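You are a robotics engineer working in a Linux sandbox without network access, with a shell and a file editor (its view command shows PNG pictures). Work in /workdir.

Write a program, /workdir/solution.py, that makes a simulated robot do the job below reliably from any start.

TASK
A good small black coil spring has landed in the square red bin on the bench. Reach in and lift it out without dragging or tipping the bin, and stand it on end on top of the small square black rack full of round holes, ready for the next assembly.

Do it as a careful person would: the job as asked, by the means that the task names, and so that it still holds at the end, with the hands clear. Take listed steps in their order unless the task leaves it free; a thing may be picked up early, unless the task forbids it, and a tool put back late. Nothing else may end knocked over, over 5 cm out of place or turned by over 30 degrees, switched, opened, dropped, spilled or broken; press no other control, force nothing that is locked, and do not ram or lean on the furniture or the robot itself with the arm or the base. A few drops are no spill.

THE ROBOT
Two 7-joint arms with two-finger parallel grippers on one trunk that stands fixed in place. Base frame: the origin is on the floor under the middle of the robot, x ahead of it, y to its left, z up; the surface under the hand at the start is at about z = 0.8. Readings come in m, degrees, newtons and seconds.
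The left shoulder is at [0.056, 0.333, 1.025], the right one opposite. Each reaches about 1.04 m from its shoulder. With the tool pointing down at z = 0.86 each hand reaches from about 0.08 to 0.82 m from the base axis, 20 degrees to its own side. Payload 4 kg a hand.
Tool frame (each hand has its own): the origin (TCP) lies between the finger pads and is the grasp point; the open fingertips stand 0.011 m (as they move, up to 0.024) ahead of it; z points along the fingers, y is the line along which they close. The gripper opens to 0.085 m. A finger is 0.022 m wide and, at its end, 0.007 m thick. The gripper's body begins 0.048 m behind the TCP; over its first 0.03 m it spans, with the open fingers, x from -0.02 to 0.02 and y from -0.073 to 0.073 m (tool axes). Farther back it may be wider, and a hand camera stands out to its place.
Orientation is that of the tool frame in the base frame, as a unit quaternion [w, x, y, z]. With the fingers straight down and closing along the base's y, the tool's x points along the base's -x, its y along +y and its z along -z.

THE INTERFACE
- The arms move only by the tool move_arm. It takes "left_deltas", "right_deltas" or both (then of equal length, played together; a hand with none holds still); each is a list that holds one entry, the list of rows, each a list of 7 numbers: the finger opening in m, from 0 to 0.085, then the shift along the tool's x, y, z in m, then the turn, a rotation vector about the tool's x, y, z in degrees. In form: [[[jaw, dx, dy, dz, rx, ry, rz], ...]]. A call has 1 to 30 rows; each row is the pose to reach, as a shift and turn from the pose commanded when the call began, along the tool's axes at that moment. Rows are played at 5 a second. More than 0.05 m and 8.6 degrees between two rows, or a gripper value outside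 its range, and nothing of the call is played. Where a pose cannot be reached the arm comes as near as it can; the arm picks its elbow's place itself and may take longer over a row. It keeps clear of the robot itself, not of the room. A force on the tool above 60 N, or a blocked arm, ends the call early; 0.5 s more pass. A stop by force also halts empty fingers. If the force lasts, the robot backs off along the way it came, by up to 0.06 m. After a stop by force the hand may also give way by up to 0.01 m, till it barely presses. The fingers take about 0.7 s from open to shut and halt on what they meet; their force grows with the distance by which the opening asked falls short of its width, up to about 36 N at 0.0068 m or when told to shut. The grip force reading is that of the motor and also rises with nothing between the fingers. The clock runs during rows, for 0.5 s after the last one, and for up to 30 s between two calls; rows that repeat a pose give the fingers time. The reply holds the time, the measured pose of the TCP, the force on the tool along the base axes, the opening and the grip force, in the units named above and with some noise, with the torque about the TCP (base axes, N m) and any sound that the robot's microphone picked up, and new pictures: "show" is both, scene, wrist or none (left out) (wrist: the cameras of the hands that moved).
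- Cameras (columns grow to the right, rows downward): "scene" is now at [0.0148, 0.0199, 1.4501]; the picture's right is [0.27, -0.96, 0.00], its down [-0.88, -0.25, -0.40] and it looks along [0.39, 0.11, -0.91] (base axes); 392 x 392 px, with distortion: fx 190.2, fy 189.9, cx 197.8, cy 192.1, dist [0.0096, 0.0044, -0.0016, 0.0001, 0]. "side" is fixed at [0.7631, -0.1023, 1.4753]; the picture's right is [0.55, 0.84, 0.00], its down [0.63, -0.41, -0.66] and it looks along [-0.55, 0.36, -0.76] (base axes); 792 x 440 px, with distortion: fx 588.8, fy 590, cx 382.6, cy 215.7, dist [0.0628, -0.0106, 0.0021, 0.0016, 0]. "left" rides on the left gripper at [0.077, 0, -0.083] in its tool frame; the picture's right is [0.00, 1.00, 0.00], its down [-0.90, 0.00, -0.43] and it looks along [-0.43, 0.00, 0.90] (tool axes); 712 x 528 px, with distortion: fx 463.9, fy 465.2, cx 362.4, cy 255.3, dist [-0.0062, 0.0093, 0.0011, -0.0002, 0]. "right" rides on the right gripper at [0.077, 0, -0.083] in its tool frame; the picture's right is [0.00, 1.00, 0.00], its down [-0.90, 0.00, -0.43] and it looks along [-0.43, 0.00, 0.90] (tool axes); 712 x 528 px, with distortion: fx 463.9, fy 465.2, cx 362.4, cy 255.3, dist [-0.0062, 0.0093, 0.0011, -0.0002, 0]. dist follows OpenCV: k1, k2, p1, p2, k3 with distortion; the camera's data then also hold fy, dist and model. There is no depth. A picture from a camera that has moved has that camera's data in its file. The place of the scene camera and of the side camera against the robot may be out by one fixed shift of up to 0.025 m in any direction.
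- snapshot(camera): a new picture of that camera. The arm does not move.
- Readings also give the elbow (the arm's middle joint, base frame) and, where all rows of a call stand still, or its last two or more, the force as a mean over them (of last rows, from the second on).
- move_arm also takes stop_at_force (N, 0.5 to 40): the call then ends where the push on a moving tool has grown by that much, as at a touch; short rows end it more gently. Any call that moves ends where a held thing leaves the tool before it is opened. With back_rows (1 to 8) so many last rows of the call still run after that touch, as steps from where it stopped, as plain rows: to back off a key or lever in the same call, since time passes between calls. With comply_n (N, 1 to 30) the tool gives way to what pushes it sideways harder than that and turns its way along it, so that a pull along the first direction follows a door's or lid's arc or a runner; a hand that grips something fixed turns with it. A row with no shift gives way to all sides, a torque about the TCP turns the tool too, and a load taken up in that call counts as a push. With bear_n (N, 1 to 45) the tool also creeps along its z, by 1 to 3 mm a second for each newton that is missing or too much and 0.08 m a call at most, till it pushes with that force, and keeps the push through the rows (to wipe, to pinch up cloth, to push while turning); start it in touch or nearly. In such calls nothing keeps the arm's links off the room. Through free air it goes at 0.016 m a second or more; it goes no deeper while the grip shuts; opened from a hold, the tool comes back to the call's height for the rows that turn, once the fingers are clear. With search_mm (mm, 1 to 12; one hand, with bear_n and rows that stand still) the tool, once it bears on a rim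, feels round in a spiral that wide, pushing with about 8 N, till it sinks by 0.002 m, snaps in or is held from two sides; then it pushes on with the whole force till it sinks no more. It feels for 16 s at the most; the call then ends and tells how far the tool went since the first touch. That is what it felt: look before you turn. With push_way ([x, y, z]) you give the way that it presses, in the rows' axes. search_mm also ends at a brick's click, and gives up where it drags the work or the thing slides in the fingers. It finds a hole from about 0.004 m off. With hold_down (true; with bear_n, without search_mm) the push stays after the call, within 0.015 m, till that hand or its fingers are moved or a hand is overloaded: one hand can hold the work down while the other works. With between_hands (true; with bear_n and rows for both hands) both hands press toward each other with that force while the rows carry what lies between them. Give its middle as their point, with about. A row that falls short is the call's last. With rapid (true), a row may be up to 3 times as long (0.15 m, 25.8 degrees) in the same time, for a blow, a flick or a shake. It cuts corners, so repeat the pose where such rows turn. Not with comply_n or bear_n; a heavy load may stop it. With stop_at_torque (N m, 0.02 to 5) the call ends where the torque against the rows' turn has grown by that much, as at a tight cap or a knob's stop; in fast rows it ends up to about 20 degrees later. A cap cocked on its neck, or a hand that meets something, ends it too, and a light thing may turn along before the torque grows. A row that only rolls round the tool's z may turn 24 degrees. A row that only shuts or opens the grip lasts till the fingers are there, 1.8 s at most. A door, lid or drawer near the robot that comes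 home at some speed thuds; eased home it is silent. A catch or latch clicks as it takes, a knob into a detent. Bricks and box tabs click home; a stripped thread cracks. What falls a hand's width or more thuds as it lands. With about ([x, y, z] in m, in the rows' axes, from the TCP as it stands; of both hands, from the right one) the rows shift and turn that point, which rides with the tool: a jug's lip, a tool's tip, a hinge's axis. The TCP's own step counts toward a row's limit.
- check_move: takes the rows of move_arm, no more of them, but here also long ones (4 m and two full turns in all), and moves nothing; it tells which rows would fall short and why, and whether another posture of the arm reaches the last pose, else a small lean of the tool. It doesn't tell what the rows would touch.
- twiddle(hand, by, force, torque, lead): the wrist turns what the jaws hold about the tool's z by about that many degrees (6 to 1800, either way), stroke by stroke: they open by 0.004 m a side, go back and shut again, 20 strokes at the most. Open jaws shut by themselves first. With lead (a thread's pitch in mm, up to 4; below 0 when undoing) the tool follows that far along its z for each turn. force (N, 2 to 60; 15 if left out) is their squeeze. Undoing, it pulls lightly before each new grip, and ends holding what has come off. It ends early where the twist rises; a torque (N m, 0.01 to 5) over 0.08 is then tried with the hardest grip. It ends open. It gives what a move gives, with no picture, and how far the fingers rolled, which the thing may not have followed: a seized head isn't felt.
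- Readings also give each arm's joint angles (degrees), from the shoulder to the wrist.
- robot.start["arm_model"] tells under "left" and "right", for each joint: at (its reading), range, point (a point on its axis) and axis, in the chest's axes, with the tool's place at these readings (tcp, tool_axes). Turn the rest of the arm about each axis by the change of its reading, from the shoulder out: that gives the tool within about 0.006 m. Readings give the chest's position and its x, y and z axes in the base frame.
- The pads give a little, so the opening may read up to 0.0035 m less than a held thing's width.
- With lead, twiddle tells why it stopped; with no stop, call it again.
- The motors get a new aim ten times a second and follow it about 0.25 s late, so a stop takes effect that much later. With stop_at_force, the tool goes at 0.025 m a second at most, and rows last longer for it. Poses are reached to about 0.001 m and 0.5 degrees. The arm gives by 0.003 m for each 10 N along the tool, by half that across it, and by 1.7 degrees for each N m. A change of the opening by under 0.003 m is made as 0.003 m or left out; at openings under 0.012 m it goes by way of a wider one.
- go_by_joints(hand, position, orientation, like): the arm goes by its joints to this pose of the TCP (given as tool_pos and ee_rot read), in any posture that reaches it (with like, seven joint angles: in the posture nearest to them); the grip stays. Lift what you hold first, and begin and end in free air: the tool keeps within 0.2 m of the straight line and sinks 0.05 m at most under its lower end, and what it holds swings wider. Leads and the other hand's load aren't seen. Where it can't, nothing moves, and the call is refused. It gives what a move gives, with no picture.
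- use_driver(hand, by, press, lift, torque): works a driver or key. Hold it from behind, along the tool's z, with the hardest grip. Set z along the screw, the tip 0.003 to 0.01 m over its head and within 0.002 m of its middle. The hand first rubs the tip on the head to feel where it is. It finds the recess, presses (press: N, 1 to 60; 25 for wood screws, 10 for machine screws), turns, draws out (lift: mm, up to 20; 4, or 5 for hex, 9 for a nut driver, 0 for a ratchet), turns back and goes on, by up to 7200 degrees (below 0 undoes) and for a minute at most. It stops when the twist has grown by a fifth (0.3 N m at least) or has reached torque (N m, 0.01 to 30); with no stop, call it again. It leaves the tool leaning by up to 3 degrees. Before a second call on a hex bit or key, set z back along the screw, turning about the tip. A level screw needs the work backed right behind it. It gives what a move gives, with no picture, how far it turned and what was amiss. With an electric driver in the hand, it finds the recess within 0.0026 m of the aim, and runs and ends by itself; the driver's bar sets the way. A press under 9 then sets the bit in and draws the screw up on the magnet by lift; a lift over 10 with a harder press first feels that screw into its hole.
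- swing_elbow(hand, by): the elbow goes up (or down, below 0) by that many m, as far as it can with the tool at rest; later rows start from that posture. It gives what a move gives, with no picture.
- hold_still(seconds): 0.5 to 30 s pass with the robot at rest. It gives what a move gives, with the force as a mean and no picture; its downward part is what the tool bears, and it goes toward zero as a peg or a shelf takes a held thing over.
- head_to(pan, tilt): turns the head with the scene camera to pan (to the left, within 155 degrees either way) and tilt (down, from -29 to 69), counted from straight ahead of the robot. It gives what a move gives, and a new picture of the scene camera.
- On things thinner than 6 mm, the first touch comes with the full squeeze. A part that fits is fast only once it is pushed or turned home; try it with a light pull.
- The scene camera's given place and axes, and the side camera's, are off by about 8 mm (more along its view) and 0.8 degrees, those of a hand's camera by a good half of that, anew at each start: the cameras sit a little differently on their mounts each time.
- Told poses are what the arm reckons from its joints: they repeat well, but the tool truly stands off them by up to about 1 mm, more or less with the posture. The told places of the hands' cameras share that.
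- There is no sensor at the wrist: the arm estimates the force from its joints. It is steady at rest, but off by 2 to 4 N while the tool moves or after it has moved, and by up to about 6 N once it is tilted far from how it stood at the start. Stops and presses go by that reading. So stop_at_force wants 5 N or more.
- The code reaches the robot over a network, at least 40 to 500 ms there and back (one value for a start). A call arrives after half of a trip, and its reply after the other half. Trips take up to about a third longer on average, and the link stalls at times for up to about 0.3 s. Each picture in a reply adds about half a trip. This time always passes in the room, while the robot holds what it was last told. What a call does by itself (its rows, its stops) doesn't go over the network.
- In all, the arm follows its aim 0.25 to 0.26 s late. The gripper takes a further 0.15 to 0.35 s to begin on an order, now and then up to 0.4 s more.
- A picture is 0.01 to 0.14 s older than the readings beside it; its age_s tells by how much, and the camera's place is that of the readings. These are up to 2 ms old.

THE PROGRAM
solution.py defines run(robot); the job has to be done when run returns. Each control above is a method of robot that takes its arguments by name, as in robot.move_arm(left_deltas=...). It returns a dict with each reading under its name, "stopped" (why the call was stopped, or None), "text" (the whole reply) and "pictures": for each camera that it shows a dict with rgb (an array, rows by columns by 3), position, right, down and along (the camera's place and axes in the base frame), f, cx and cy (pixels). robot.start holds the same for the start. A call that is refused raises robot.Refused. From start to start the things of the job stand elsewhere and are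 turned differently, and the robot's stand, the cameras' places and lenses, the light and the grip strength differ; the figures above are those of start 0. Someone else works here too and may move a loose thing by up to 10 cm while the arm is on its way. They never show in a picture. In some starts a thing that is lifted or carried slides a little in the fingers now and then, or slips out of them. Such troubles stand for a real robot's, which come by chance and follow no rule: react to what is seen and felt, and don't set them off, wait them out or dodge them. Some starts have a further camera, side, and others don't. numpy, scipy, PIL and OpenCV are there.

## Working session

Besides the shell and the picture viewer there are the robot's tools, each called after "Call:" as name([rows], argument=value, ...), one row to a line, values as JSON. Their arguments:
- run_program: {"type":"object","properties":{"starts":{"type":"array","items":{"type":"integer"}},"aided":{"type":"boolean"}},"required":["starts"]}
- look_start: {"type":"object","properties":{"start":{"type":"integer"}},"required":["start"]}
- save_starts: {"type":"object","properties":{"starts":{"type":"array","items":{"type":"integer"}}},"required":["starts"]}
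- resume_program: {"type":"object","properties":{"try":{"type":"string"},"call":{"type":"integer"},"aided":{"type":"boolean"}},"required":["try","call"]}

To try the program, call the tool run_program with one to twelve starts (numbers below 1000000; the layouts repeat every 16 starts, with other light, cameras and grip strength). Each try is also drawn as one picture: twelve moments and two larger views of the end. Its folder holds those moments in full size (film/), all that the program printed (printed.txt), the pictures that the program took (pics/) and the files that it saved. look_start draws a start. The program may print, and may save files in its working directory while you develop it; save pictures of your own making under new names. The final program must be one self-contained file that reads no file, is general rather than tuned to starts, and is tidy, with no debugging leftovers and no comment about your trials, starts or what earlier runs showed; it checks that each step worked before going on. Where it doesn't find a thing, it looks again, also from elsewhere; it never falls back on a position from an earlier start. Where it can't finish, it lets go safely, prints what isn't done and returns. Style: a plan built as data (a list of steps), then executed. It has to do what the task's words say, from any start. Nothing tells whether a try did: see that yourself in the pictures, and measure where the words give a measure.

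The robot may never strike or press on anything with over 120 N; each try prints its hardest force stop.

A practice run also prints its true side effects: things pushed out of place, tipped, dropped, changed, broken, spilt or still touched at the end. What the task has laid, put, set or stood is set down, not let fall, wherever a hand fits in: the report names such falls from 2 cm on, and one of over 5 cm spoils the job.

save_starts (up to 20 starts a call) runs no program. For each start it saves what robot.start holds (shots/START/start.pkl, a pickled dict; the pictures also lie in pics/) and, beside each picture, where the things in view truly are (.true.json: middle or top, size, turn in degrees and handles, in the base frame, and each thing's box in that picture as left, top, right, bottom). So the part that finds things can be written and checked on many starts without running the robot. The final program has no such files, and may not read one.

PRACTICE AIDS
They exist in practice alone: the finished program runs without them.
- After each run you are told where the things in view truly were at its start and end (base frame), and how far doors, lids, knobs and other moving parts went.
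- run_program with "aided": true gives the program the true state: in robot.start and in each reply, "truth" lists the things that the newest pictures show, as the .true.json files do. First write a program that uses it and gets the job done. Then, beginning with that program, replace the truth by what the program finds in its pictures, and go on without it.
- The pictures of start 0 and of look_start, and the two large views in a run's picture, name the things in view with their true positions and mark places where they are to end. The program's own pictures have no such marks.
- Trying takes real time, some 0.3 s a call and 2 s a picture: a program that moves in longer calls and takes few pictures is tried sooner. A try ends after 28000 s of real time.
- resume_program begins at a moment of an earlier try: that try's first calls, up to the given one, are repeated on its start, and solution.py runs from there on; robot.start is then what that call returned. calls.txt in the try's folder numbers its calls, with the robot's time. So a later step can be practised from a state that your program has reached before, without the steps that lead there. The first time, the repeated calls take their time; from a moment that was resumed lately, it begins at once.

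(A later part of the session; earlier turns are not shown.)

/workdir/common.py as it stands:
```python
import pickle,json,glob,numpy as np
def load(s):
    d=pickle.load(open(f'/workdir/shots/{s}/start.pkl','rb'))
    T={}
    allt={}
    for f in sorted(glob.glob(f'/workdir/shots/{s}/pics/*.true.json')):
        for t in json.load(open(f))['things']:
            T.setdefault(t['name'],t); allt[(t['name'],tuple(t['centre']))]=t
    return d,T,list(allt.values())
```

```bash
cd /workdir; cat src/a_head.py src/b_view.py
```

```text
"""Lift the coil spring out of the red bin and stand it on end on the black rack.

The job is the list PLAN at the end of this file. Each step checks its own
result; a step that fails names the step from which the work goes on.
Lengths are in metres, angles in degrees, places in the base frame.
"""
import itertools
from dataclasses import dataclass

import cv2
import numpy as np
from scipy import ndimage, optimize
from scipy.spatial import cKDTree
from scipy.spatial.transform import Rotation

# The things.
BENCH_Z = 0.8
BIN_OUTER, BIN_INNER, BIN_HEIGHT, BIN_FLOOR = 0.0525, 0.0475, 0.05, 0.003
RACK_HALF, RACK_HEIGHT = 0.0305, 0.014
HOLE_RADIUS = 0.005
HOLES = np.array([(0.0128 * (col - 1.7 + row % 2 / 2), 0.0111 * (row - 2.1))
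                  for row in range(5) for col in range(4)])
SPRING_RADIUS, SPRING_LENGTH, WIRE = 0.0072, 0.01, 0.0016

# The robot, in its tool frame.
CAMERA_AT = np.array([0.077, 0.0, -0.083])
CAMERA_SQUINT = 25.5
TIP_Z, FINGER_HALF = 0.024, 0.011
WRIST_BACK, ARM_LENGTH = 0.3095, 0.722
WIDE_OPEN = 0.085
UP = np.array([0.0, 0.0, 1.0])


class Setback(Exception):
    """A step did not work; `resume` names the step to go on from, if not the usual one."""

    def __init__(self, why, resume=None):
        super().__init__(why)
        self.resume = resume


# ---------------------------------------------------------------- geometry

def norm(v):
    return float(np.linalg.norm(v))


def turn(axis, degrees):
    return Rotation.from_euler(axis, degrees, degrees=True).as_matrix()


def heading(v):
    return float(np.degrees(np.arctan2(v[1], v[0])))


def at_height(point, z):
    return np.array([point[0], point[1], z])


def tool_axes(yaw=0.0, pitch=0.0, roll=0.0):
    """Fingers down, the camera toward the robot; a pitch above 0 leans the wrist toward the camera."""
    return turn("z", yaw) @ np.diag([-1.0, 1.0, -1.0]) @ turn("y", -pitch) @ turn("x", roll)


def viewpoint(eye, target, yaw=None):
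    """The tool pose that puts the hand camera at `eye`, looking at `target`."""
    sight = np.asarray(target) - eye
    yaw = heading(sight) if yaw is None else yaw
    slant = np.degrees(np.arctan2(sight @ turn("z", yaw)[:, 0], -sight[2]))
    axes = tool_axes(yaw, slant - CAMERA_SQUINT)
    return eye - axes @ CAMERA_AT, axes


def grid(centre, half, step, yaw=0.0):
    """A level square of points; columns run along its x, rows along its y."""
    count = round(half / step)
    u, v = np.meshgrid(*[np.arange(-count, count + 1) * step] * 2)
    return np.stack([u, v, 0 * u], -1) @ turn("z", yaw).T + centre


def finger_outline(opening):
    """Corner points of the convex pieces of both fingers and their links."""
    tip = TIP_Z - 0.013 * (opening / WIDE_OPEN) ** 2.4
    face = opening / 2
    knuckle = 0.064 + 0.009 * opening / WIDE_OPEN
    pieces = [
        (FINGER_HALF, [(face, 0), (face + 0.0075, 0), (face + 0.0075, 0.0375), (face, 0.0375)]),
        (0.008, [(face + 0.0075, 0.016), (face + 0.0131, 0.02), (face + 0.0131, 0.0375), (face + 0.0075, 0.0375)]),
        (0.0135, [(face, 0.0375), (face + 0.0131, 0.0375), (face + 0.0285, 0.0455), (face + 0.032, 0.052),
                  (face, 0.052)]),
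        (0.0195, [(face + 0.001, 0.04), (face + 0.013, 0.04), (0.02, 0.095), (0.007, 0.095)]),
        (0.0135, [(face + 0.019, 0.052), (face + 0.032, 0.05), (knuckle, tip + 0.068), (knuckle, tip + 0.08),
                  (knuckle - 0.015, tip + 0.08)]),
    ]
    return [np.array([(x, side * y, tip - back) for x in (-half, half) for y, back in outline])
            for half, outline in pieces for side in (-1, 1)]


# ---------------------------------------------------------------- pictures

class View:
    """A picture with its camera. `mount` corrects the told camera: a shift and a turn in its own axes."""

    def __init__(self, picture, mount=None, tool=None):
        self.picture, self.tool = picture, tool
        self.rgb = np.ascontiguousarray(picture["rgb"], np.uint8)
        self.grey = self.rgb.mean(2, dtype=np.float32)
        self.lens = np.array([[picture["f"], 0, picture["cx"]],
                              [0, picture.get("fy", picture["f"]), picture["cy"]], [0, 0, 1]])
        self.dist = np.array(picture.get("dist", np.zeros(5)), float)
        self.eye, self.axes = self.mounted(np.zeros(6) if mount is None else mount)
        self.free = np.ones(self.grey.shape, np.float32)
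        if tool is not None:
            self.mask_fingers(*tool)

    def mounted(self, mount):
        told = np.stack([self.picture[name] for name in ("right", "down", "along")], 1)
        return self.picture["position"] + told @ mount[:3], told @ Rotation.from_rotvec(mount[3:]).as_matrix()

    def mask_fingers(self, position, axes, opening):
        for piece in finger_outline(opening):
            corners = self.project(piece @ axes.T + position)
            cv2.fillConvexPoly(self.free, cv2.convexHull(corners.astype(np.int32)), 0)
        self.free = cv2.erode(self.free, np.ones((9, 9)))

    def project(self, points):
        local = (np.asarray(points) - self.eye) @ self.axes
        depth = np.maximum(local[..., 2], 1e-3)
        x, y = np.clip(local[..., 0] / depth, -4, 4), np.clip(local[..., 1] / depth, -4, 4)
        k1, k2, p1, p2, k3 = self.dist
        r2 = np.minimum(x * x + y * y, 3.5)
        scale = 1 + r2 * (k1 + r2 * (k2 + r2 * k3))
        bent = np.stack([x * scale + 2 * p1 * x * y + p2 * (r2 + 2 * x * x),
                         y * scale + 2 * p2 * x * y + p1 * (r2 + 2 * y * y)], -1)
        return (bent * self.lens.diagonal()[:2] + self.lens[:2, 2]).astype(np.float32)

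    def rays(self, pixels):
        """Sight lines through pixels, in the camera's axes."""
        flat = cv2.undistortPoints(np.asarray(pixels, float).reshape(-1, 1, 2), self.lens, self.dist)[:, 0]
        return np.c_[flat, np.ones(len(flat))]

    def sample(self, image, points):
        """The image at a grid of points, and which of these the camera sees."""
        pixels = self.project(points)
        return (cv2.remap(image, pixels, None, cv2.INTER_LINEAR, borderMode=cv2.BORDER_REPLICATE),
                cv2.remap(self.free, pixels, None, cv2.INTER_NEAREST) > 0)


def blur(image, sigma):
    return cv2.GaussianBlur(np.asarray(image, np.float32), (0, 0), sigma)


def correlation(a, b):
    if a.size < 30:
        return 0.0
    a, b = a - a.mean(), b - b.mean()
    return float((a * b).sum() / (np.sqrt((a * a).sum() * (b * b).sum()) + 1e-9))


def peaks(score, spacing, least, count):
    """Row and column of the highest local maxima."""
    found = np.argwhere((score == ndimage.maximum_filter(score, spacing)) & (score > least))
    return sorted(map(tuple, found), key=lambda cell: -score[cell])[:count]


def climb(score, start, steps):
    """A local maximum of `score` near `start`, and its value."""
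    count = len(start)
    best = optimize.minimize(lambda u: -score(start + u * steps), np.zeros(count), method="Nelder-Mead",
                             options={"initial_simplex": np.vstack([np.zeros(count), np.eye(count)]),
                                      "xatol": 0.04, "fatol": 1e-3, "maxfev": 70 * count})
    return start + best.x * steps, -best.fun


def find_fingertips(views):
    """Each fingertip's place in the first view, with the pixel where it stays while the ground passes behind."""
    view, slack = views[0], 40
    position, axes, opening = view.tool
    brightest = np.max([one.grey for one in views], axis=0)
    edges = blur(brightest, 1) - blur(brightest, 4)
    found = []
    for pad in finger_outline(opening)[:2]:
        corners = view.project(pad @ axes.T + position)
        drawn = cv2.fillConvexPoly(np.ones_like(edges), cv2.convexHull(np.int32(corners * 16)), 0, shift=4)
        at_tip = pad[:, 2] > pad[:, 2].mean()
        (left, top), (right, bottom) = np.int32([corners[at_tip].min(0) - 14, corners[at_tip].max(0) + (14, 45)])
        outline = (blur(drawn, 1) - blur(drawn, 4))[top:bottom, left:right]
        score = cv2.matchTemplate(edges[top - slack:bottom + slack, left - slack:right + slack], outline,
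                                  cv2.TM_CCOEFF_NORMED)
        _, match, _, shift = cv2.minMaxLoc(score)
        if match > 0.6:
            tip = pad[at_tip].mean(0) @ axes.T + position
            found.append((tip, view.project(tip) + shift - slack))
    return found


def calibrate(views):
    """How the hand camera sits on its mount.

    Under the right correction, sight lines to shared features meet and the fingertips lie where they are seen.
    """
    tips = [(tip, views[0].rays(pixel)[0]) for tip, pixel in find_fingertips(views)]
    sift, matcher = cv2.SIFT_create(1500, contrastThreshold=0.02), cv2.BFMatcher()
    features = [sift.detectAndCompute(view.grey.astype(np.uint8),
                                      cv2.erode(view.free, np.ones((45, 45))).astype(np.uint8)) for view in views]
    pairs = []
    for i, j in itertools.combinations(range(len(views)), 2):
        (points_i, marks_i), (points_j, marks_j) = features[i], features[j]
        if min(len(points_i), len(points_j)) < 2:
            continue
        good = [a for a, b in matcher.knnMatch(marks_i, marks_j, k=2) if a.distance < 0.7 * b.distance]
        if len(good) >= 8 and norm(views[i].eye - views[j].eye) > 0.02:
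            pairs.append((i, j, views[i].rays([points_i[m.queryIdx].pt for m in good]),
                          views[j].rays([points_j[m.trainIdx].pt for m in good])))
    spread = np.array([0.003] * 3 + [0.005] * 3)

    def misfit(scaled):
        cameras = [view.mounted(scaled * spread) for view in views]
        parts = [scaled]
        for tip, ray in tips:
            local = (tip - cameras[0][0]) @ cameras[0][1]
            parts.append(PRIOR * views[0].lens[0, 0] * (local / local[2] - ray)[:2])
        for i, j, rays_i, rays_j in pairs:
            normal = np.cross(cameras[j][0] - cameras[i][0], rays_i @ cameras[i][1].T)
            normal /= np.linalg.norm(normal, axis=1, keepdims=True)
            pixels = views[j].lens[0, 0] * (normal * (rays_j @ cameras[j][1].T)).sum(1)
            parts.append(pixels / np.sqrt(1 + (pixels / tolerance) ** 2))
        return np.concatenate(parts)

    scaled = np.zeros(6)
    for tolerance in (4.0, 0.8):
        scaled = optimize.least_squares(misfit, scaled).x
    return scaled * spread
```

```bash
cd /workdir; cat src/c_rack.py src/d_stereo.py src/e_spring.py
```

```text
# ---------------------------------------------------------------- finding the bin and the rack

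@dataclass
class Square:
    """The bin or the rack: the middle of its top, and its turn."""
    top: np.ndarray
    yaw: float

    def local(self, points):
        return (points - self.top) @ turn("z", self.yaw)

    def covers(self, points, half):
        return np.abs(self.local(points)[..., :2]).max(-1) < half


def find_bin(view, bench, near, half):
    """The red square of the bin's size within `half` of `near`, or None."""
    step = half / 200
    points = grid(at_height(near, bench + BIN_HEIGHT), half, step)
    rgb, seen = view.sample(blur(view.rgb, 0.7), points)
    red = seen & (rgb[..., 0] > 1.65 * rgb[..., 1:].max(-1) + 3)
    outlines, _ = cv2.findContours(red.astype(np.uint8), cv2.RETR_EXTERNAL, cv2.CHAIN_APPROX_NONE)
    for outline in sorted(outlines, key=cv2.contourArea, reverse=True):
        middle, size, angle = cv2.minAreaRect(outline)
        if cv2.contourArea(outline) * step ** 2 > 2 * BIN_OUTER ** 2 and max(size) * step < 3.4 * BIN_OUTER:
            return Square(points[0, 0] + np.r_[middle, 0] * step, (angle + 45) % 90 - 45)
    return None


def rack_guesses(views, bench, near, half):
    """Places of dark, colourless patches of the rack's size with lighter ground around, the likeliest first."""
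    step = 0.004
    points = grid(at_height(near, bench + RACK_HEIGHT * 0.7), half, step)
    away = np.linalg.norm(grid(np.zeros(3), 0.06, step), axis=-1)
    core, ring = (np.float32(mask / mask.sum()) for mask in (away < 0.027, (away > 0.046) & (away < 0.06)))
    found = []
    for view in views:
        value, seen = view.sample(np.log(view.rgb.max(2).astype(np.float32) + 25), points)
        inside = cv2.filter2D(value, -1, core)
        uneven = np.sqrt(np.maximum(cv2.filter2D(value ** 2, -1, core) - inside ** 2, 0))
        around = ndimage.percentile_filter(value, 25, footprint=ring > 0)
        score = (around - inside - uneven) * (cv2.filter2D(np.float32(seen), -1, core) > 0.95)
        found += [(score[cell], points[cell]) for cell in peaks(score, 15, 0.2, 4)]
    guesses = []
    for _, place in sorted(found, key=lambda entry: -entry[0]):
        if all(norm(place - other) > 0.06 for other in guesses):
            guesses.append(place)
    return guesses


def hole_pattern(points):
    """1 on the rack's top and 0 in its holes, at points in the rack's own axes."""
    to_hole = np.linalg.norm(points[..., None, :2] - HOLES, axis=-1).min(-1)
    return np.clip((to_hole - HOLE_RADIUS) / 0.0016 + 0.5, 0, 1).astype(np.float32)


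def fit_rack(views, rack, free_height=False):
    """Slide the hole pattern till it matches the pictures; gives the rack and the match, 0 to 1."""
    face = grid(np.zeros(3), 0.027, 0.0006)
    pattern = hole_pattern(face)

    def placed(u):
        return Square(np.array([u[0], u[1], u[3] if free_height else rack.top[2]]), u[2])

    def match(u):
        trial, scores = placed(u), []
        for view in views:
            grey, seen = view.sample(view.grey, face @ turn("z", trial.yaw).T + trial.top)
            scores.append(correlation(np.log(grey[seen] + 10), pattern[seen]) if seen.mean() > 0.4 else 0.0)
        return np.mean(scores)

    count = 4 if free_height else 3
    start = np.array([rack.top[0], rack.top[1], rack.yaw, rack.top[2]])
    best, score = climb(match, start[:count], np.array([0.001, 0.001, 2.0, 0.002])[:count])
    return placed(best), score


def find_rack(view, bench, near, half):
    """The rack within `half` of `near`, known by its holes, or None."""
    step = 0.001
    points = grid(at_height(near, bench + RACK_HEIGHT), half + RACK_HALF, step)
    grey, _ = view.sample(view.grey, points)
    shade = np.log(blur(grey, 0.7) + 10)
    trials = []
    for yaw in range(0, 360, 6):
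        face = grid(np.zeros(3), 0.036, step, -yaw)
        inside = np.float32(np.abs(face).max(-1) < 0.027)
        score = np.nan_to_num(cv2.matchTemplate(shade, hole_pattern(face), cv2.TM_CCOEFF_NORMED, mask=inside),
                              posinf=0, neginf=0)
        score[score > 1] = 0
        row, col = np.unravel_index(score.argmax(), score.shape)
        trials.append((score[row, col], Square(points[row + len(face) // 2, col + len(face) // 2], yaw)))
    trials.sort(key=lambda trial: -trial[0])
    rack, score = max((fit_rack([view], trial) for _, trial in trials[:5]), key=lambda fit: fit[1])
    return rack if score > 0.55 else None


# ---------------------------------------------------------------- what stands around

def sweep_heights(view, others, levels, shrink=0.625):
    """The points seen along the edges in `view`, each at the level where the other pictures agree with it."""
    size = (round(view.grey.shape[1] * shrink), round(view.grey.shape[0] * shrink))
    lens = np.diag([shrink, shrink, 1]) @ view.lens

    def straightened(one):
        lookup = cv2.initUndistortRectifyMap(one.lens, one.dist, None, lens, size, cv2.CV_32FC1)
        return (cv2.remap(blur(np.sqrt(one.grey) * 16, 0.8), *lookup, cv2.INTER_LINEAR),
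                cv2.erode(cv2.remap(np.uint8(one.free), *lookup, cv2.INTER_NEAREST), np.ones((7, 7)), borderValue=0))

    def from_level(one, z):
        return lens @ one.axes.T @ np.c_[np.eye(3)[:, :2], UP * z - one.eye]

    def mean(image):
        return cv2.blur(image, (7, 7))

    grey, free = straightened(view)
    middle = mean(grey)
    variance = mean(grey * grey) - middle ** 2 + 3
    pictures = [straightened(other) for other in others]
    scores = np.zeros((len(levels),) + grey.shape, np.float32)
    for score, z in zip(scores, levels):
        count = np.zeros_like(free)
        for other, (other_grey, other_free) in zip(others, pictures):
            warp = from_level(view, z) @ np.linalg.inv(from_level(other, z))
            moved = cv2.warpPerspective(other_grey, warp, size)
            seen = cv2.warpPerspective(other_free, warp, size, flags=cv2.INTER_NEAREST)
            level = mean(moved)
            spread = variance + mean(moved * moved) - level ** 2 + 0.1 * (level - middle) ** 2
            score += np.maximum(2 * (mean(moved * grey) - level * middle) / spread, 0) * seen
            count += seen
        score /= np.maximum(count, np.float32(2.5))
    best, top = scores.argmax(0), scores.max(0)
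    rival = np.zeros_like(top)
    for index, score in enumerate(scores):
        rival = np.maximum(rival, score * (np.abs(best - index) > 6))
    sure = (top > 0.56) & (top > rival + 0.1) & (free > 0)
    rows, cols = np.nonzero(sure)
    rays = np.c_[cols, rows, np.ones(len(rows))] @ np.linalg.inv(lens).T @ view.axes.T
    return view.eye + rays * ((levels[best[sure]] - view.eye[2]) / rays[:, 2])[:, None]


def map_obstacles(views, bench, near, half=0.3, step=0.005):
    """Points that fill whatever rises from the bench around `near`, as seen alike from several places."""
    eye_z = min(view.eye[2] for view in views)
    levels = eye_z - 1 / np.linspace(1 / (eye_z - bench + 0.015), 1 / 0.12, 120)
    tops = [sweep_heights(view, [other for other in views if other is not view], levels) for view in views[:5]]
    tops = [top[(top[:, 2] > bench + 0.02) & (np.abs(top - near)[:, :2].max(1) < half)] for top in tops]
    trees = [cKDTree(top) for top in tops]
    kept = [top[sum(tree.query_ball_point(top, 0.004, return_length=True) >= 4 for tree in trees) >= 3]
            for top in tops]
    cells, counts = np.unique(np.round((np.vstack(kept) - UP * bench) / step).astype(int), axis=0, return_counts=True)
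    cells = cells[counts >= 5]
    cells = cells[cKDTree(cells[:, :2]).query_ball_point(cells[:, :2], 3, return_length=True) >= 7]
    filled = {(x, y, below) for x, y, z in cells for below in (z, *range(4, z, 2))}
    return np.array(sorted(filled), float).reshape(-1, 3) * step + UP * bench


# ---------------------------------------------------------------- finding the spring

@dataclass
class Spring:
    """The spring's middle and axis, and how well the pictures bear them out (0 to 1)."""
    centre: np.ndarray
    axis: np.ndarray
    match: float = 0.0

    @property
    def standing(self):
        return abs(self.axis[2]) > 0.7

    @property
    def foot(self):
        upright = min(abs(self.axis[2]), 1.0)
        return self.centre[2] - upright * SPRING_LENGTH / 2 - np.sqrt(1 - upright ** 2) * SPRING_RADIUS

    def wire(self):
        across = np.linalg.svd(self.axis[None])[2][1:]
        angles = np.linspace(0, 2 * np.pi, 40, endpoint=False)
        ring = np.c_[np.cos(angles), np.sin(angles)] @ across * (SPRING_RADIUS - WIRE / 2)
        turns = np.linspace(-0.5, 0.5, 6) * (SPRING_LENGTH - WIRE)
        return (self.centre + ring + turns[:, None, None] * self.axis).reshape(-1, 3)


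def darkness(view):
    """High on the spring against the red bin or the pale bench."""
    rgb = blur(view.rgb, 0.8)
    return CB * np.log(rgb[..., 2] + 8) - np.log(rgb[..., 0] + 8)


def oddness(view, rack):
    """High where the rack's top does not look like bare top or hole."""
    rows, cols = np.indices(view.grey.shape)
    rays = view.rays(np.stack([cols, rows], -1)) @ view.axes.T
    local = rack.local(view.eye + rays * (rack.top[2] - view.eye[2]) / np.minimum(rays[:, 2:], -1e-3))
    on_top = np.abs(local).max(1) < RACK_HALF - 0.003
    odd = np.zeros(len(local), np.float32)
    usable = on_top & (view.free.ravel() > 0)
    if usable.sum() > 100:
        rgb, local = blur(view.rgb, 1.0).reshape(-1, 3)[usable], local[usable]
        pattern = hole_pattern(local)
        terms = np.c_[np.ones(len(local)), pattern, pattern[:, None] * local[:, :2]]
        rest = rgb - terms @ np.linalg.lstsq(terms, rgb, rcond=None)[0]
        level = rgb[pattern > 0.9].mean() + 1
        tint = np.maximum(rest[:, 0] + rest[:, 2] - 2 * rest[:, 1], 0)
        odd[usable] = np.minimum((np.abs(rest.mean(1)) * np.abs(2 * pattern - 1) + 1.5 * tint) / level, 0.7)
    return blur(odd.reshape(view.grey.shape), 1.0)


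def spring_match(looks, spring):
    """How well the spring's outline agrees with each (view, cue picture) in `looks`."""
    patch = grid(np.zeros(3), 0.012, 0.0005)[..., :2]
    disc, wire, scores = np.linalg.norm(patch, axis=-1) < 0.012, spring.wire(), []
    for view, cue in looks:
        sight = spring.centre - view.eye
        right = np.cross(view.axes[:, 1], sight)
        across = np.array([right / norm(right), np.cross(sight, right) / norm(sight) / norm(right)])
        offsets = wire - view.eye
        flat = offsets @ across.T * (sight @ sight / (offsets @ sight))[:, None]
        values, seen = view.sample(cue, spring.centre + patch @ across)
        used = seen & disc
        if used.sum() < 0.55 * disc.sum():
            scores.append(0.0)
            continue
        shape = blur(np.clip((0.55 * WIRE - cKDTree(flat).query(patch)[0]) / 0.0005 + 0.5, 0, 1), 0.8)
        weight = blur(used, SG) + 1e-6
        scores.append(correlation(*[(image - blur(image * used, SG) / weight)[used] for image in (values, shape)]))
    return float(np.mean(scores))


def fit_spring(looks, near, foot, free_height=False):
    """The standing or lying spring near `near`, resting at height `foot`, that fits the pictures best."""
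    def posed(u, standing):
        rest = u[-1] if free_height else foot
        if standing:
            return Spring(at_height(u, rest + SPRING_LENGTH / 2), UP)
        return Spring(at_height(u, rest + SPRING_RADIUS), turn("z", u[2])[:, 0])

    def fitted(start, steps, standing):
        start, steps = np.array(start + [foot] * free_height), np.array(steps + [0.002] * free_height)
        best, match = climb(lambda u: spring_match(looks, posed(u, standing)), start, steps)
        spring = posed(best, standing)
        spring.match = match
        return spring

    upright = fitted([near[0], near[1]], [0.0015, 0.0015], True)
    yaw = max(range(0, 180, 20), key=lambda a: spring_match(looks, posed([*upright.centre[:2], a, upright.foot], False)))
    lying = fitted([*upright.centre[:2], yaw], [0.0015, 0.0015, 15.0], False)
    return max(upright, lying, key=lambda spring: spring.match)


def springs_in(view, cue, near, half, foot, yaw=0.0, count=3):
    """Springs that may rest at height `foot` in a square around `near`, the best match first."""
    step, rim = 0.001, 14
    points = grid(at_height(near, foot + SPRING_LENGTH / 2), half + rim * step, step, yaw)
    values, seen = view.sample(cue, points)
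    away = np.linalg.norm(grid(np.zeros(3), 0.012, step), axis=-1)
    core = np.float32(away < SPRING_RADIUS) / np.count_nonzero(away < SPRING_RADIUS)
    around = ndimage.percentile_filter(values, 75, footprint=np.abs(away - 0.011) < 0.0005)
    score = (cv2.filter2D(values, -1, core) - around) * (cv2.filter2D(np.float32(seen), -1, core) > 0.9)
    inner = np.s_[rim:-rim, rim:-rim]
    found = [fit_spring([(view, cue)], points[inner][cell], foot) for cell in peaks(score[inner], 13, 0.08, count)]
    return sorted(found, key=lambda spring: -spring.match)
```

```bash
cd /workdir; cat dev/proto.py dev/lib.py dev/common.py dev/t_pad.py
```

```text
import numpy as np, pickle
from scipy.spatial.transform import Rotation as Rot
import builtins
def print(*a):
    with open('trace.txt','a') as f: builtins.print(*a,file=f)
def rot_of(q): return Rot.from_quat([q[1],q[2],q[3],q[0]]).as_matrix()
def quat_of(R):
    q=Rot.from_matrix(R).as_quat(); return [float(q[3]),float(q[0]),float(q[1]),float(q[2])]
DOWN=np.diag([-1.,1,-1])
def down(yaw=0,pitch=0,roll=0):
    return Rot.from_euler('z',yaw,degrees=True).as_matrix()@DOWN@Rot.from_euler('yx',[pitch,roll],degrees=True).as_matrix()
class Arm:
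    def __init__(s,robot,side,log):
        s.r=robot; s.side=side; s.last=robot.start; s.jaw=min(0.085,s.last[side+'_width']); s.log=log
    @property
    def p(s): return np.array(s.last[s.side+'_tool_pos'])
    @property
    def R(s): return rot_of(s.last[s.side+'_ee_rot'])
    def go(s,p=None,R=None,jaw=None,step=0.04,show='none',hold=1,tag='',**kw):
        p0,R0=s.p,s.R
        p=p0 if p is None else np.array(p,float); R=R0 if R is None else R
        if jaw is not None: s.jaw=jaw
        d=R0.T@(p-p0); rv=np.degrees(Rot.from_matrix(R0.T@R).as_rotvec())
        n=int(max(1,np.ceil(np.linalg.norm(d)/step),np.ceil(np.linalg.norm(rv)/8)))
        rows=[[s.jaw,*map(float,d*i/n),*map(float,rv*i/n)] for i in range(1,n+1)]
        rows+=[rows[-1]]*hold
        s.last=s.r.move_arm(**{s.side+'_deltas':[rows[:30]]},show=show,**kw)
        L=s.last
        print(tag,s.side,'t',L['time_s'],'err',np.round((s.p-p)*1000,1),'ang',round(np.degrees(Rot.from_matrix(s.R.T@R).magnitude()),2),'w',L[s.side+'_width'],'gf',L[s.side+'_grasp_force'],'F',L[s.side+'_wrist_force'],L['stopped'],L[s.side+'_joint angles'])
        if show!='none': s.log.append((tag,L))
        return L
CAM=np.array([0.077,0,-0.083])
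SHAPE=[((-.012,-.027,-.02),(.012,.027,.024),0),((-.016,-.044,-.035),(.016,.044,-.015),0),((-.02,-.054,-.055),(.02,.054,-.035),0),((-.02,-.065,-.09),(.02,.065,-.055),0),
((0,0,-.31),(0,0,-.115),.042),((-.053,-.02,-.122),(0,.02,-.086),0),((0,-.016,-.13),(.096,.016,-.084),0),((0,-.047,-.167),(.075,.047,-.14),0)]
def clearance(P,p,R):
    q=(P-p)@R
    return min(np.linalg.norm(q-np.clip(q,lo,hi),axis=1).min()-r for lo,hi,r in SHAPE)
def station(pal):
    o=np.array(pal)[:2]-[0.582,-0.26]; P=[]
    for x0,x1,y0,y1,h in [(.637,.667,-.07,-.04,.951),(.612,.68,-.145,-.095,.86),(.68,.8,-.145,-.095,.92),(.816,.838,-.052,-.03,1.065),(.8,.86,-.07,-.014,.836),(.74,.79,.095,.145,.85),(.527,.637,-.34,-.179,.846)]:
        P.append(np.stack(np.meshgrid(np.linspace(x0,x1,int((x1-x0)/.01)+2)+o[0],np.linspace(y0,y1,int((y1-y0)/.01)+2)+o[1],np.arange(h,.82,-.01)),-1).reshape(-1,3))
    return np.vstack(P)
def reach(side,p,R):
    return np.linalg.norm(p-0.3095*R[:,2]-[0.06,0.333*(1 if side=='left' else -1),1.025])
def view(c,t):
    d=np.array(t)-c; R=down(np.degrees(np.arctan2(d[1],d[0])),-(np.degrees(np.arctan2(np.hypot(*d[:2]),-d[2]))-25.5))
    return c-R@CAM,R
def run(robot):
    log=[]; T={}
    def upd(o):
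        for t in o.get('truth',[]):
            if t['centre'][2]<0.6 and t['name']=='workpiece pallet': continue
            if t['name'] in ('coil spring','black pin rack','reject bin','index card','housing tray','workpiece pallet'):
                if t['name'] in T and np.abs(np.array(t['centre'])-T[t['name']]['centre']).max()>0.0015: print('   MOVED',t['name'],t['centre'],t['yaw'],t['tilt'],'in tool',np.round(A.R.T@(t['centre']-A.p)*1000,1))
                T[t['name']]=t
        if o.get('stopped') or 'sound' in o['text']: print('   TEXT',[l for l in o['text'].split('\n') if not l.startswith(('left','right','chest','head'))])
    C=lambda n:np.array(T[n]['centre'])
    upd(robot.start)
    k=C('black pin rack'); side='left' if k[1]>0 else 'right'; sg=1 if side=='left' else -1
    A=Arm(robot,side,log); O=Arm(robot,'right' if side=='left' else 'left',log)
    def go(*a,**kw):
        o=A.go(*a,**kw); upd(o); return o
    try:
        log.append(('start',robot.start))
        O.go([0.36,-sg*0.36,1.13],step=0.03)
        go([A.p[0],A.p[1],1.13])
        def spot(lat,back,h):
            while True:
                p,R=view(np.array([k[0]-back,k[1]+lat,h]),[k[0],k[1],0.84])
                if reach(side,p,R)<0.715: return p,R
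                back+=0.01
        p,R=spot(sg*0.1,0.2,1.15)
        if A.last[side+'_joint angles'][6]<0:
            A.last=robot.go_by_joints(hand=side,position=[0.38,sg*0.12,1.13],orientation=quat_of(down(0)),like=[-10,35,-85,85,35,90,100]); print('joints',A.p,A.last[side+'_joint angles'],A.last['time_s'])
        for i,(lat,back,h) in enumerate([(.1,.2,1.15),(.05,.2,1.15),(0,.2,1.15),(-.04,.2,1.15),(-.09,.2,1.15),(-.03,.14,1.17),(.02,.26,1.13)]):
            p,R=spot(sg*lat,back,h)
            go(p,R,show='wrist',tag=f'survey{i}',hold=2,step=0.03)
        b=C('reject bin')
        go([b[0],b[1],1.0],down(0),jaw=0.034,show='wrist',tag='bin_hi',hold=2,step=0.03)
        s=C('coil spring')
        go([s[0],s[1],0.89],down(sg*60),show='wrist',tag='bin_turn',hold=2,step=0.02)
        s=C('coil spring')
        go([s[0],s[1],0.89],down(0),show='wrist',tag='bin_low',hold=2,step=0.02)
        s=C('coil spring')
        go([s[0],s[1],0.8305],down(0),tag='pre',stop_at_force=8,step=0.005,show='wrist')
        if np.linalg.norm(C('coil spring')-s)>0.004: return
        go(None,None,jaw=0.0,tag='grip',hold=4)
        go([s[0],s[1],0.895],down(0),show='wrist',tag='lift',step=0.01,hold=2)
        if A.last[side+'_width']<0.008 or A.last['stopped']:
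            go([s[0],s[1],0.93],down(0),show='wrist',tag='lost',step=0.01,hold=8,jaw=0.034); return
        P=station(C('workpiece pallet')) if 'workpiece pallet' in T else np.array([[3.,3,3]])
        held=np.array([0,0,0.026])
        k=C('black pin rack'); goal=np.array([k[0],k[1],0.814]); cands=[]
        for yaw in sg*np.arange(-30,91,10):
            for lean,az in [(0,0)]+[(l,180+yaw+a) for l in (5,10) for a in (-20,0,20)]:
                R=Rot.from_rotvec(np.radians(lean)*np.array([-np.sin(np.radians(az)),np.cos(np.radians(az)),0])).as_matrix()@down(yaw)
                p=goal-R@held
                if max(reach(side,p,R),reach(side,p-0.055*R[:,2],R))>0.722: continue
                top=p-0.055*R[:,2]; c=min(clearance(P,p,R),clearance(P,top,R))
                cands.append((min(c,0.035)-lean*0.0008-abs(yaw)*0.00003,c,yaw,lean,az,p,R,top))
        cands.sort(key=lambda c:-c[0]); best=None
        for sc,c,yaw,lean,az,p,R,top in cands[:15]:
            for off in (0,0.05,-0.05,0.1,-0.1):
                via=top+0.35*(A.p-top)+[0,off,0]
                cp=min(clearance(P,a+(b_-a)*t,R) for a,b_ in((A.p,via),(via,top)) for t in np.linspace(0,1,15))
                s2=sc-max(0,min(c,0.035)-cp)-abs(off)*0.02
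                if best is None or s2>best[0]: best=(s2,c,cp,yaw,lean,az,off,p,R,top,via)
        print('PLAN',np.round(best[:7],3)); p,R,top,via=best[7:]
        for tag,q,kw in [('via',via,dict(step=0.02)),('top',top,dict(step=0.01,stop_at_force=10))]:
            go(q,R,tag=tag,show='wrist',hold=2,**kw)
            if A.last[side+'_width']<0.008 or A.last['stopped']:
                go(A.p+[0,0,0.03],show='wrist',tag='lost',step=0.01,hold=8); return
        if np.linalg.norm(C('black pin rack')-k)>0.004: return
        go(p-0.008*R[:,2],R,tag='near',show='wrist',step=0.005,stop_at_force=8,hold=2)
        go(p-[0,0,0.004],R,tag='touch',step=0.0007,stop_at_force=5)
        go(A.p+[0,0,0.001],R,tag='ease',hold=2)
        go(None,None,jaw=0.03,tag='open',hold=4)
        go(top,R,tag='up',show='wrist',step=0.01,hold=2)
    finally:
        pickle.dump(log,open('log.pkl','wb'))
import glob,pickle,time,sys
sys.path.insert(0,'/workdir')
import os
PRIOR=float(os.environ.get("PRIOR",3)); CB=float(os.environ.get("CB",.6)); SG=float(os.environ.get("SG",4))
for f in sorted(glob.glob('/workdir/src/*.py')): exec(compile(open(f).read(),f,'exec'))
np.set_printoptions(precision=4,suppress=True,linewidth=170)
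def rot_of(q): return Rotation.from_quat([q[1],q[2],q[3],q[0]]).as_matrix()
RUNS=sorted(glob.glob('/workdir/runs/00[45]_*'),key=lambda r:int(r.split('start')[1]))
def getlog(r):
    log=dict(pickle.load(open(r+'/log.pkl','rb')))
    side=list(log['survey0']['pictures'])[0]
    return log,side
def mk(l,side,mount=None):
    return View(l['pictures'][side],mount,(np.array(l[side+'_tool_pos']),rot_of(l[side+'_ee_rot']),l[side+'_width']))
def truth(l,n):
    for t in l['truth']:
        if t['name']==n and t['centre'][2]>0.7: return t
exec(open('/workdir/dev/lib.py').read())
OLD=pickle.load(open('/workdir/dev/mounts_old.pkl','rb')); D=[]
for r in RUNS:
    log,side=getlog(r); V=[mk(log[f'survey{i}'],side,OLD[r]) for i in range(7)]
    b=np.max([v.grey for v in V],0); D.append((V[0],blur(b,1)-blur(b,4)))
def ev(u):
    tip,half,f0,th,rb,rh,rt=u/1000; out=[]
    for v,edges in D:
        p,R,w=v.tool
        for s in (-1,1):
            f=w/2+f0
            pad=np.array([(x,s*y,z) for x in(-half,half) for y in (f,f+th) for z in (tip,tip-.0375)])
            rib=np.array([(x,s*y,tip-z) for x in(-rh,rh) for y,z in ((f+th,rb),(f+.0131,rt),(f+.0131,.0375),(f+th,.0375))])
            dr=np.ones_like(edges)
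            for pc in (rib,pad):
                c=v.project(pc@R.T+p); cv2.fillConvexPoly(dr,cv2.convexHull(np.int32(c*16)),0,shift=4)
            at=pad[:,2]>pad[:,2].mean(); (l,t),(r_,b)=np.int32([c[at].min(0)-14,c[at].max(0)+(14,45)])
            sc=cv2.matchTemplate(edges[t-30:b+30,l-30:r_+30],(blur(dr,1)-blur(dr,4))[t:b,l:r_],cv2.TM_CCOEFF_NORMED)
            _,m,_,sh=cv2.minMaxLoc(sc); out.append((m,s*(sh[0]-30),sh[1]-30))
    return np.array(out)
def f(u):
    o=ev(u); return o[:,0].mean()-.003*(o[:,1].mean()**2+o[:,2].mean()**2)
u,s=climb(f,np.array([10,10,0,7.5,5,7,10.]),np.array([1,.7,.4,.5,2,1.5,2])); print(u,s); o=ev(u); print(o.mean(0),o.std(0),o.min(0))cat: dev/common.py: No such file or directory
```

```bash
cd /workdir; cat common.py dev/t_cal.py dev/t_sp.py dev/t_st.py dev/t_guess.py dev/t_ov.py dev/t_crop.py; ls runs; ls runs/* | head -40; df -h /workdir /tmp
```

```text
import pickle,json,glob,numpy as np
def load(s):
    d=pickle.load(open(f'/workdir/shots/{s}/start.pkl','rb'))
    T={}
    allt={}
    for f in sorted(glob.glob(f'/workdir/shots/{s}/pics/*.true.json')):
        for t in json.load(open(f))['things']:
            T.setdefault(t['name'],t); allt[(t['name'],tuple(t['centre']))]=t
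    return d,T,list(allt.values())
exec(open('/workdir/dev/lib.py').read())
M={}; OLD=pickle.load(open('/workdir/dev/mounts_old.pkl','rb')); D=[]
for r in RUNS:
    log,side=getlog(r); tr=truth(log['start'],'black pin rack'); k=np.array(tr['centre'])+[0,0,.007]
    S=[f'survey{i}' for i in range(7)]
    V0=[mk(log[t],side) for t in S]
    tips=find_fingertips(V0); vo=mk(log[S[0]],side,OLD[r]); d=np.concatenate([px-vo.project(t) for t,px in tips]); D.append(d)
    m=M[r]=calibrate(V0)
    V=[mk(log[t],side,m) for t in S]
    rk,sc=fit_rack(V,find_rack(V[2],0.8,k,0.03),True)
    print(r.split('start')[1],np.round(d,0),np.round((rk.top-k)*1000,1),round(sc,2),np.round(m[:3]*1000,1),np.round(np.degrees(m[3:]),2))
print(np.mean(D,0),np.mean(list(M.values()),0))
pickle.dump(M,open('/workdir/dev/mounts.pkl','wb'))
exec(open('/workdir/dev/lib.py').read())
M=pickle.load(open('/workdir/dev/mounts.pkl','rb'))
for r in RUNS:
    log,side=getlog(r); out=[r.split('start')[1]]
    for t in ('bin_hi','bin_turn','pre','up'):
        if t not in log or truth(log[t],'coil spring') is None: continue
        v=mk(log[t],side,M[r]); c=np.array(truth(log[t],'coil spring')['centre']); b=np.array(truth(log['start'],'reject bin')['centre'])
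        if t=='bin_hi':
            B=find_bin(v,.8,b,.12); out+=['bin',np.round((B.top-b)[:2]*1000,1),round(B.yaw,1)]
        t0=time.time()
        if t=='up':
            rk=find_rack(v,.8,c,.02); S=springs_in(v,oddness(v,rk),rk.top,.024,.814,rk.yaw)
        else: S=springs_in(v,darkness(v),b,.042,.803)
        out+=['|',t[-3:]]+([np.round((S[0].centre-c)[:2]*1000,1),[str('S' if s.standing else 'L')+'%.2f'%s.match for s in S[:2]]] if S else [])
    print(*out,round(time.time()-t0,1))
exec(open('/workdir/dev/lib.py').read())
M=pickle.load(open('/workdir/dev/mounts.pkl','rb'))
ims=[];OB={}
def draw(P,v,k,tag):
    g=grid(at_height(k,.8),0.2,0.001); im=v.sample(v.rgb,g)[0]//2
    for p in P[np.argsort(P[:,2])]:
        c=((p-g[0,0])[:2]*1000).astype(int); col=cv2.applyColorMap(np.uint8([[np.clip((p[2]-.8)/.26*255,0,255)]]),cv2.COLORMAP_JET)[0,0][::-1]
        cv2.rectangle(im,tuple(c-2),tuple(c+2),col.tolist(),-1)
    cv2.putText(im,tag,(5,20),0,.7,(255,255,255),2); return im
for r in RUNS:
    if sys.argv[1:] and r.split('start')[1] not in sys.argv[1:]: continue
    log,side=getlog(r); k=np.array(truth(log['start'],'black pin rack')['centre'])
    V=[mk(log[f'survey{i}'],side,M[r]) for i in range(7)]
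    t0=time.process_time(); P=map_obstacles(V,.8,k); print(r,len(P),round(time.process_time()-t0,1))
    ims.append(cv2.resize(draw(P,V[2],k,r.split('start')[1]),(320,320),interpolation=cv2.INTER_AREA)); OB[r]=P
pickle.dump(OB,open('/workdir/dev/obst.pkl','wb'))
while len(ims)%4: ims.append(ims[0]*0)
cv2.imwrite('/workdir/v.png',np.vstack([np.hstack(ims[i:i+4]) for i in range(0,len(ims),4)])[...,::-1])
exec(open('/workdir/dev/lib.py').read())
from common import load
for s in range(36):
    d,T,A=load(s); k=np.array(T['black pin rack']['centre']); b=np.array(T['reject bin']['centre'])
    v=View(d['pictures']['scene']); B=find_bin(v,.8,[.5,0],.45)
    G=rack_guesses([v],.8,[.55,0],.36)
    e=[round(norm((g-k)[:2])*1000) for g in G]
    print(s,np.round((B.top-b)[:2]*1000),e,end=' | ')
exec(open('/workdir/dev/lib.py').read())
OLD=pickle.load(open('/workdir/dev/mounts_old.pkl','rb')); rows=[]
for r in (RUNS[0],RUNS[8]):
    log,side=getlog(r); row=[]
    for t in ('survey0','bin_hi'):
        v=mk(log[t],side,OLD[r]); im=np.max([mk(log[f'survey{i}'],side).rgb for i in range(7)],0) if t=='survey0' else v.rgb
        im=(255*(im/255.)**.6).astype(np.uint8); p,R,w=v.tool
        for pc in finger_outline(w): cv2.polylines(im,[cv2.convexHull(v.project(pc@R.T+p).astype(np.int32))],True,(0,255,0),1)
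        row.append(im[280:])
    rows.append(np.hstack(row))
cv2.imwrite('/workdir/v.png',np.vstack(rows)[...,::-1])
exec(open('/workdir/dev/lib.py').read())
M=pickle.load(open('/workdir/dev/mounts.pkl','rb'))
cols=[]
for r in RUNS:
    log,side=getlog(r); col=[]
    for t in ('bin_hi','bin_low','pre','lift','top','near','up'):
        if t not in log: col.append(np.zeros((120,120,3),np.uint8)); continue
        v=mk(log[t],side,M[r]); tr=truth(log[t],'coil spring')
        if tr is None: col.append(np.zeros((120,120,3),np.uint8)); continue
        c=np.array(tr['centre']); g=(np.arange(120)-59.5)*0.0003; U,W=np.meshgrid(g,g)
        im=v.sample(v.rgb,c+U[...,None]*v.axes[:,0]+W[...,None]*v.axes[:,1])[0].astype(float)
        col.append((255*np.clip(im/np.percentile(im,99),0,1)**.7).astype(np.uint8))
    cols.append(np.vstack(col))
cv2.imwrite('/workdir/v2.png',np.hstack(cols)[...,::-1])
002_start15
004_start12
004_start18
004_start8
005_start0
005_start1
005_start10
005_start11
005_start13
005_start14
005_start3
005_start4
005_start5
005_start6
005_start7
005_start9
runs/002_start15:
calls.txt
film.png
log.pkl
printed.txt
solution.py

runs/004_start12:
calls.txt
film.png
log.pkl
printed.txt
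solution.py

runs/004_start18:
calls.txt
film.png
log.pkl
printed.txt
solution.py

runs/004_start8:
calls.txt
film.png
log.pkl
printed.txt
solution.py

runs/005_start0:
calls.txt
film.png
log.pkl
printed.txt
solution.py
trace.txt

runs/005_start1:
calls.txt
film.png
log.pkl
Filesystem      Size  Used Avail Use% Mounted on
/dev/vda        252G  2.0G   80G   3% /
/dev/vda        252G  2.0G   80G   3% /
```

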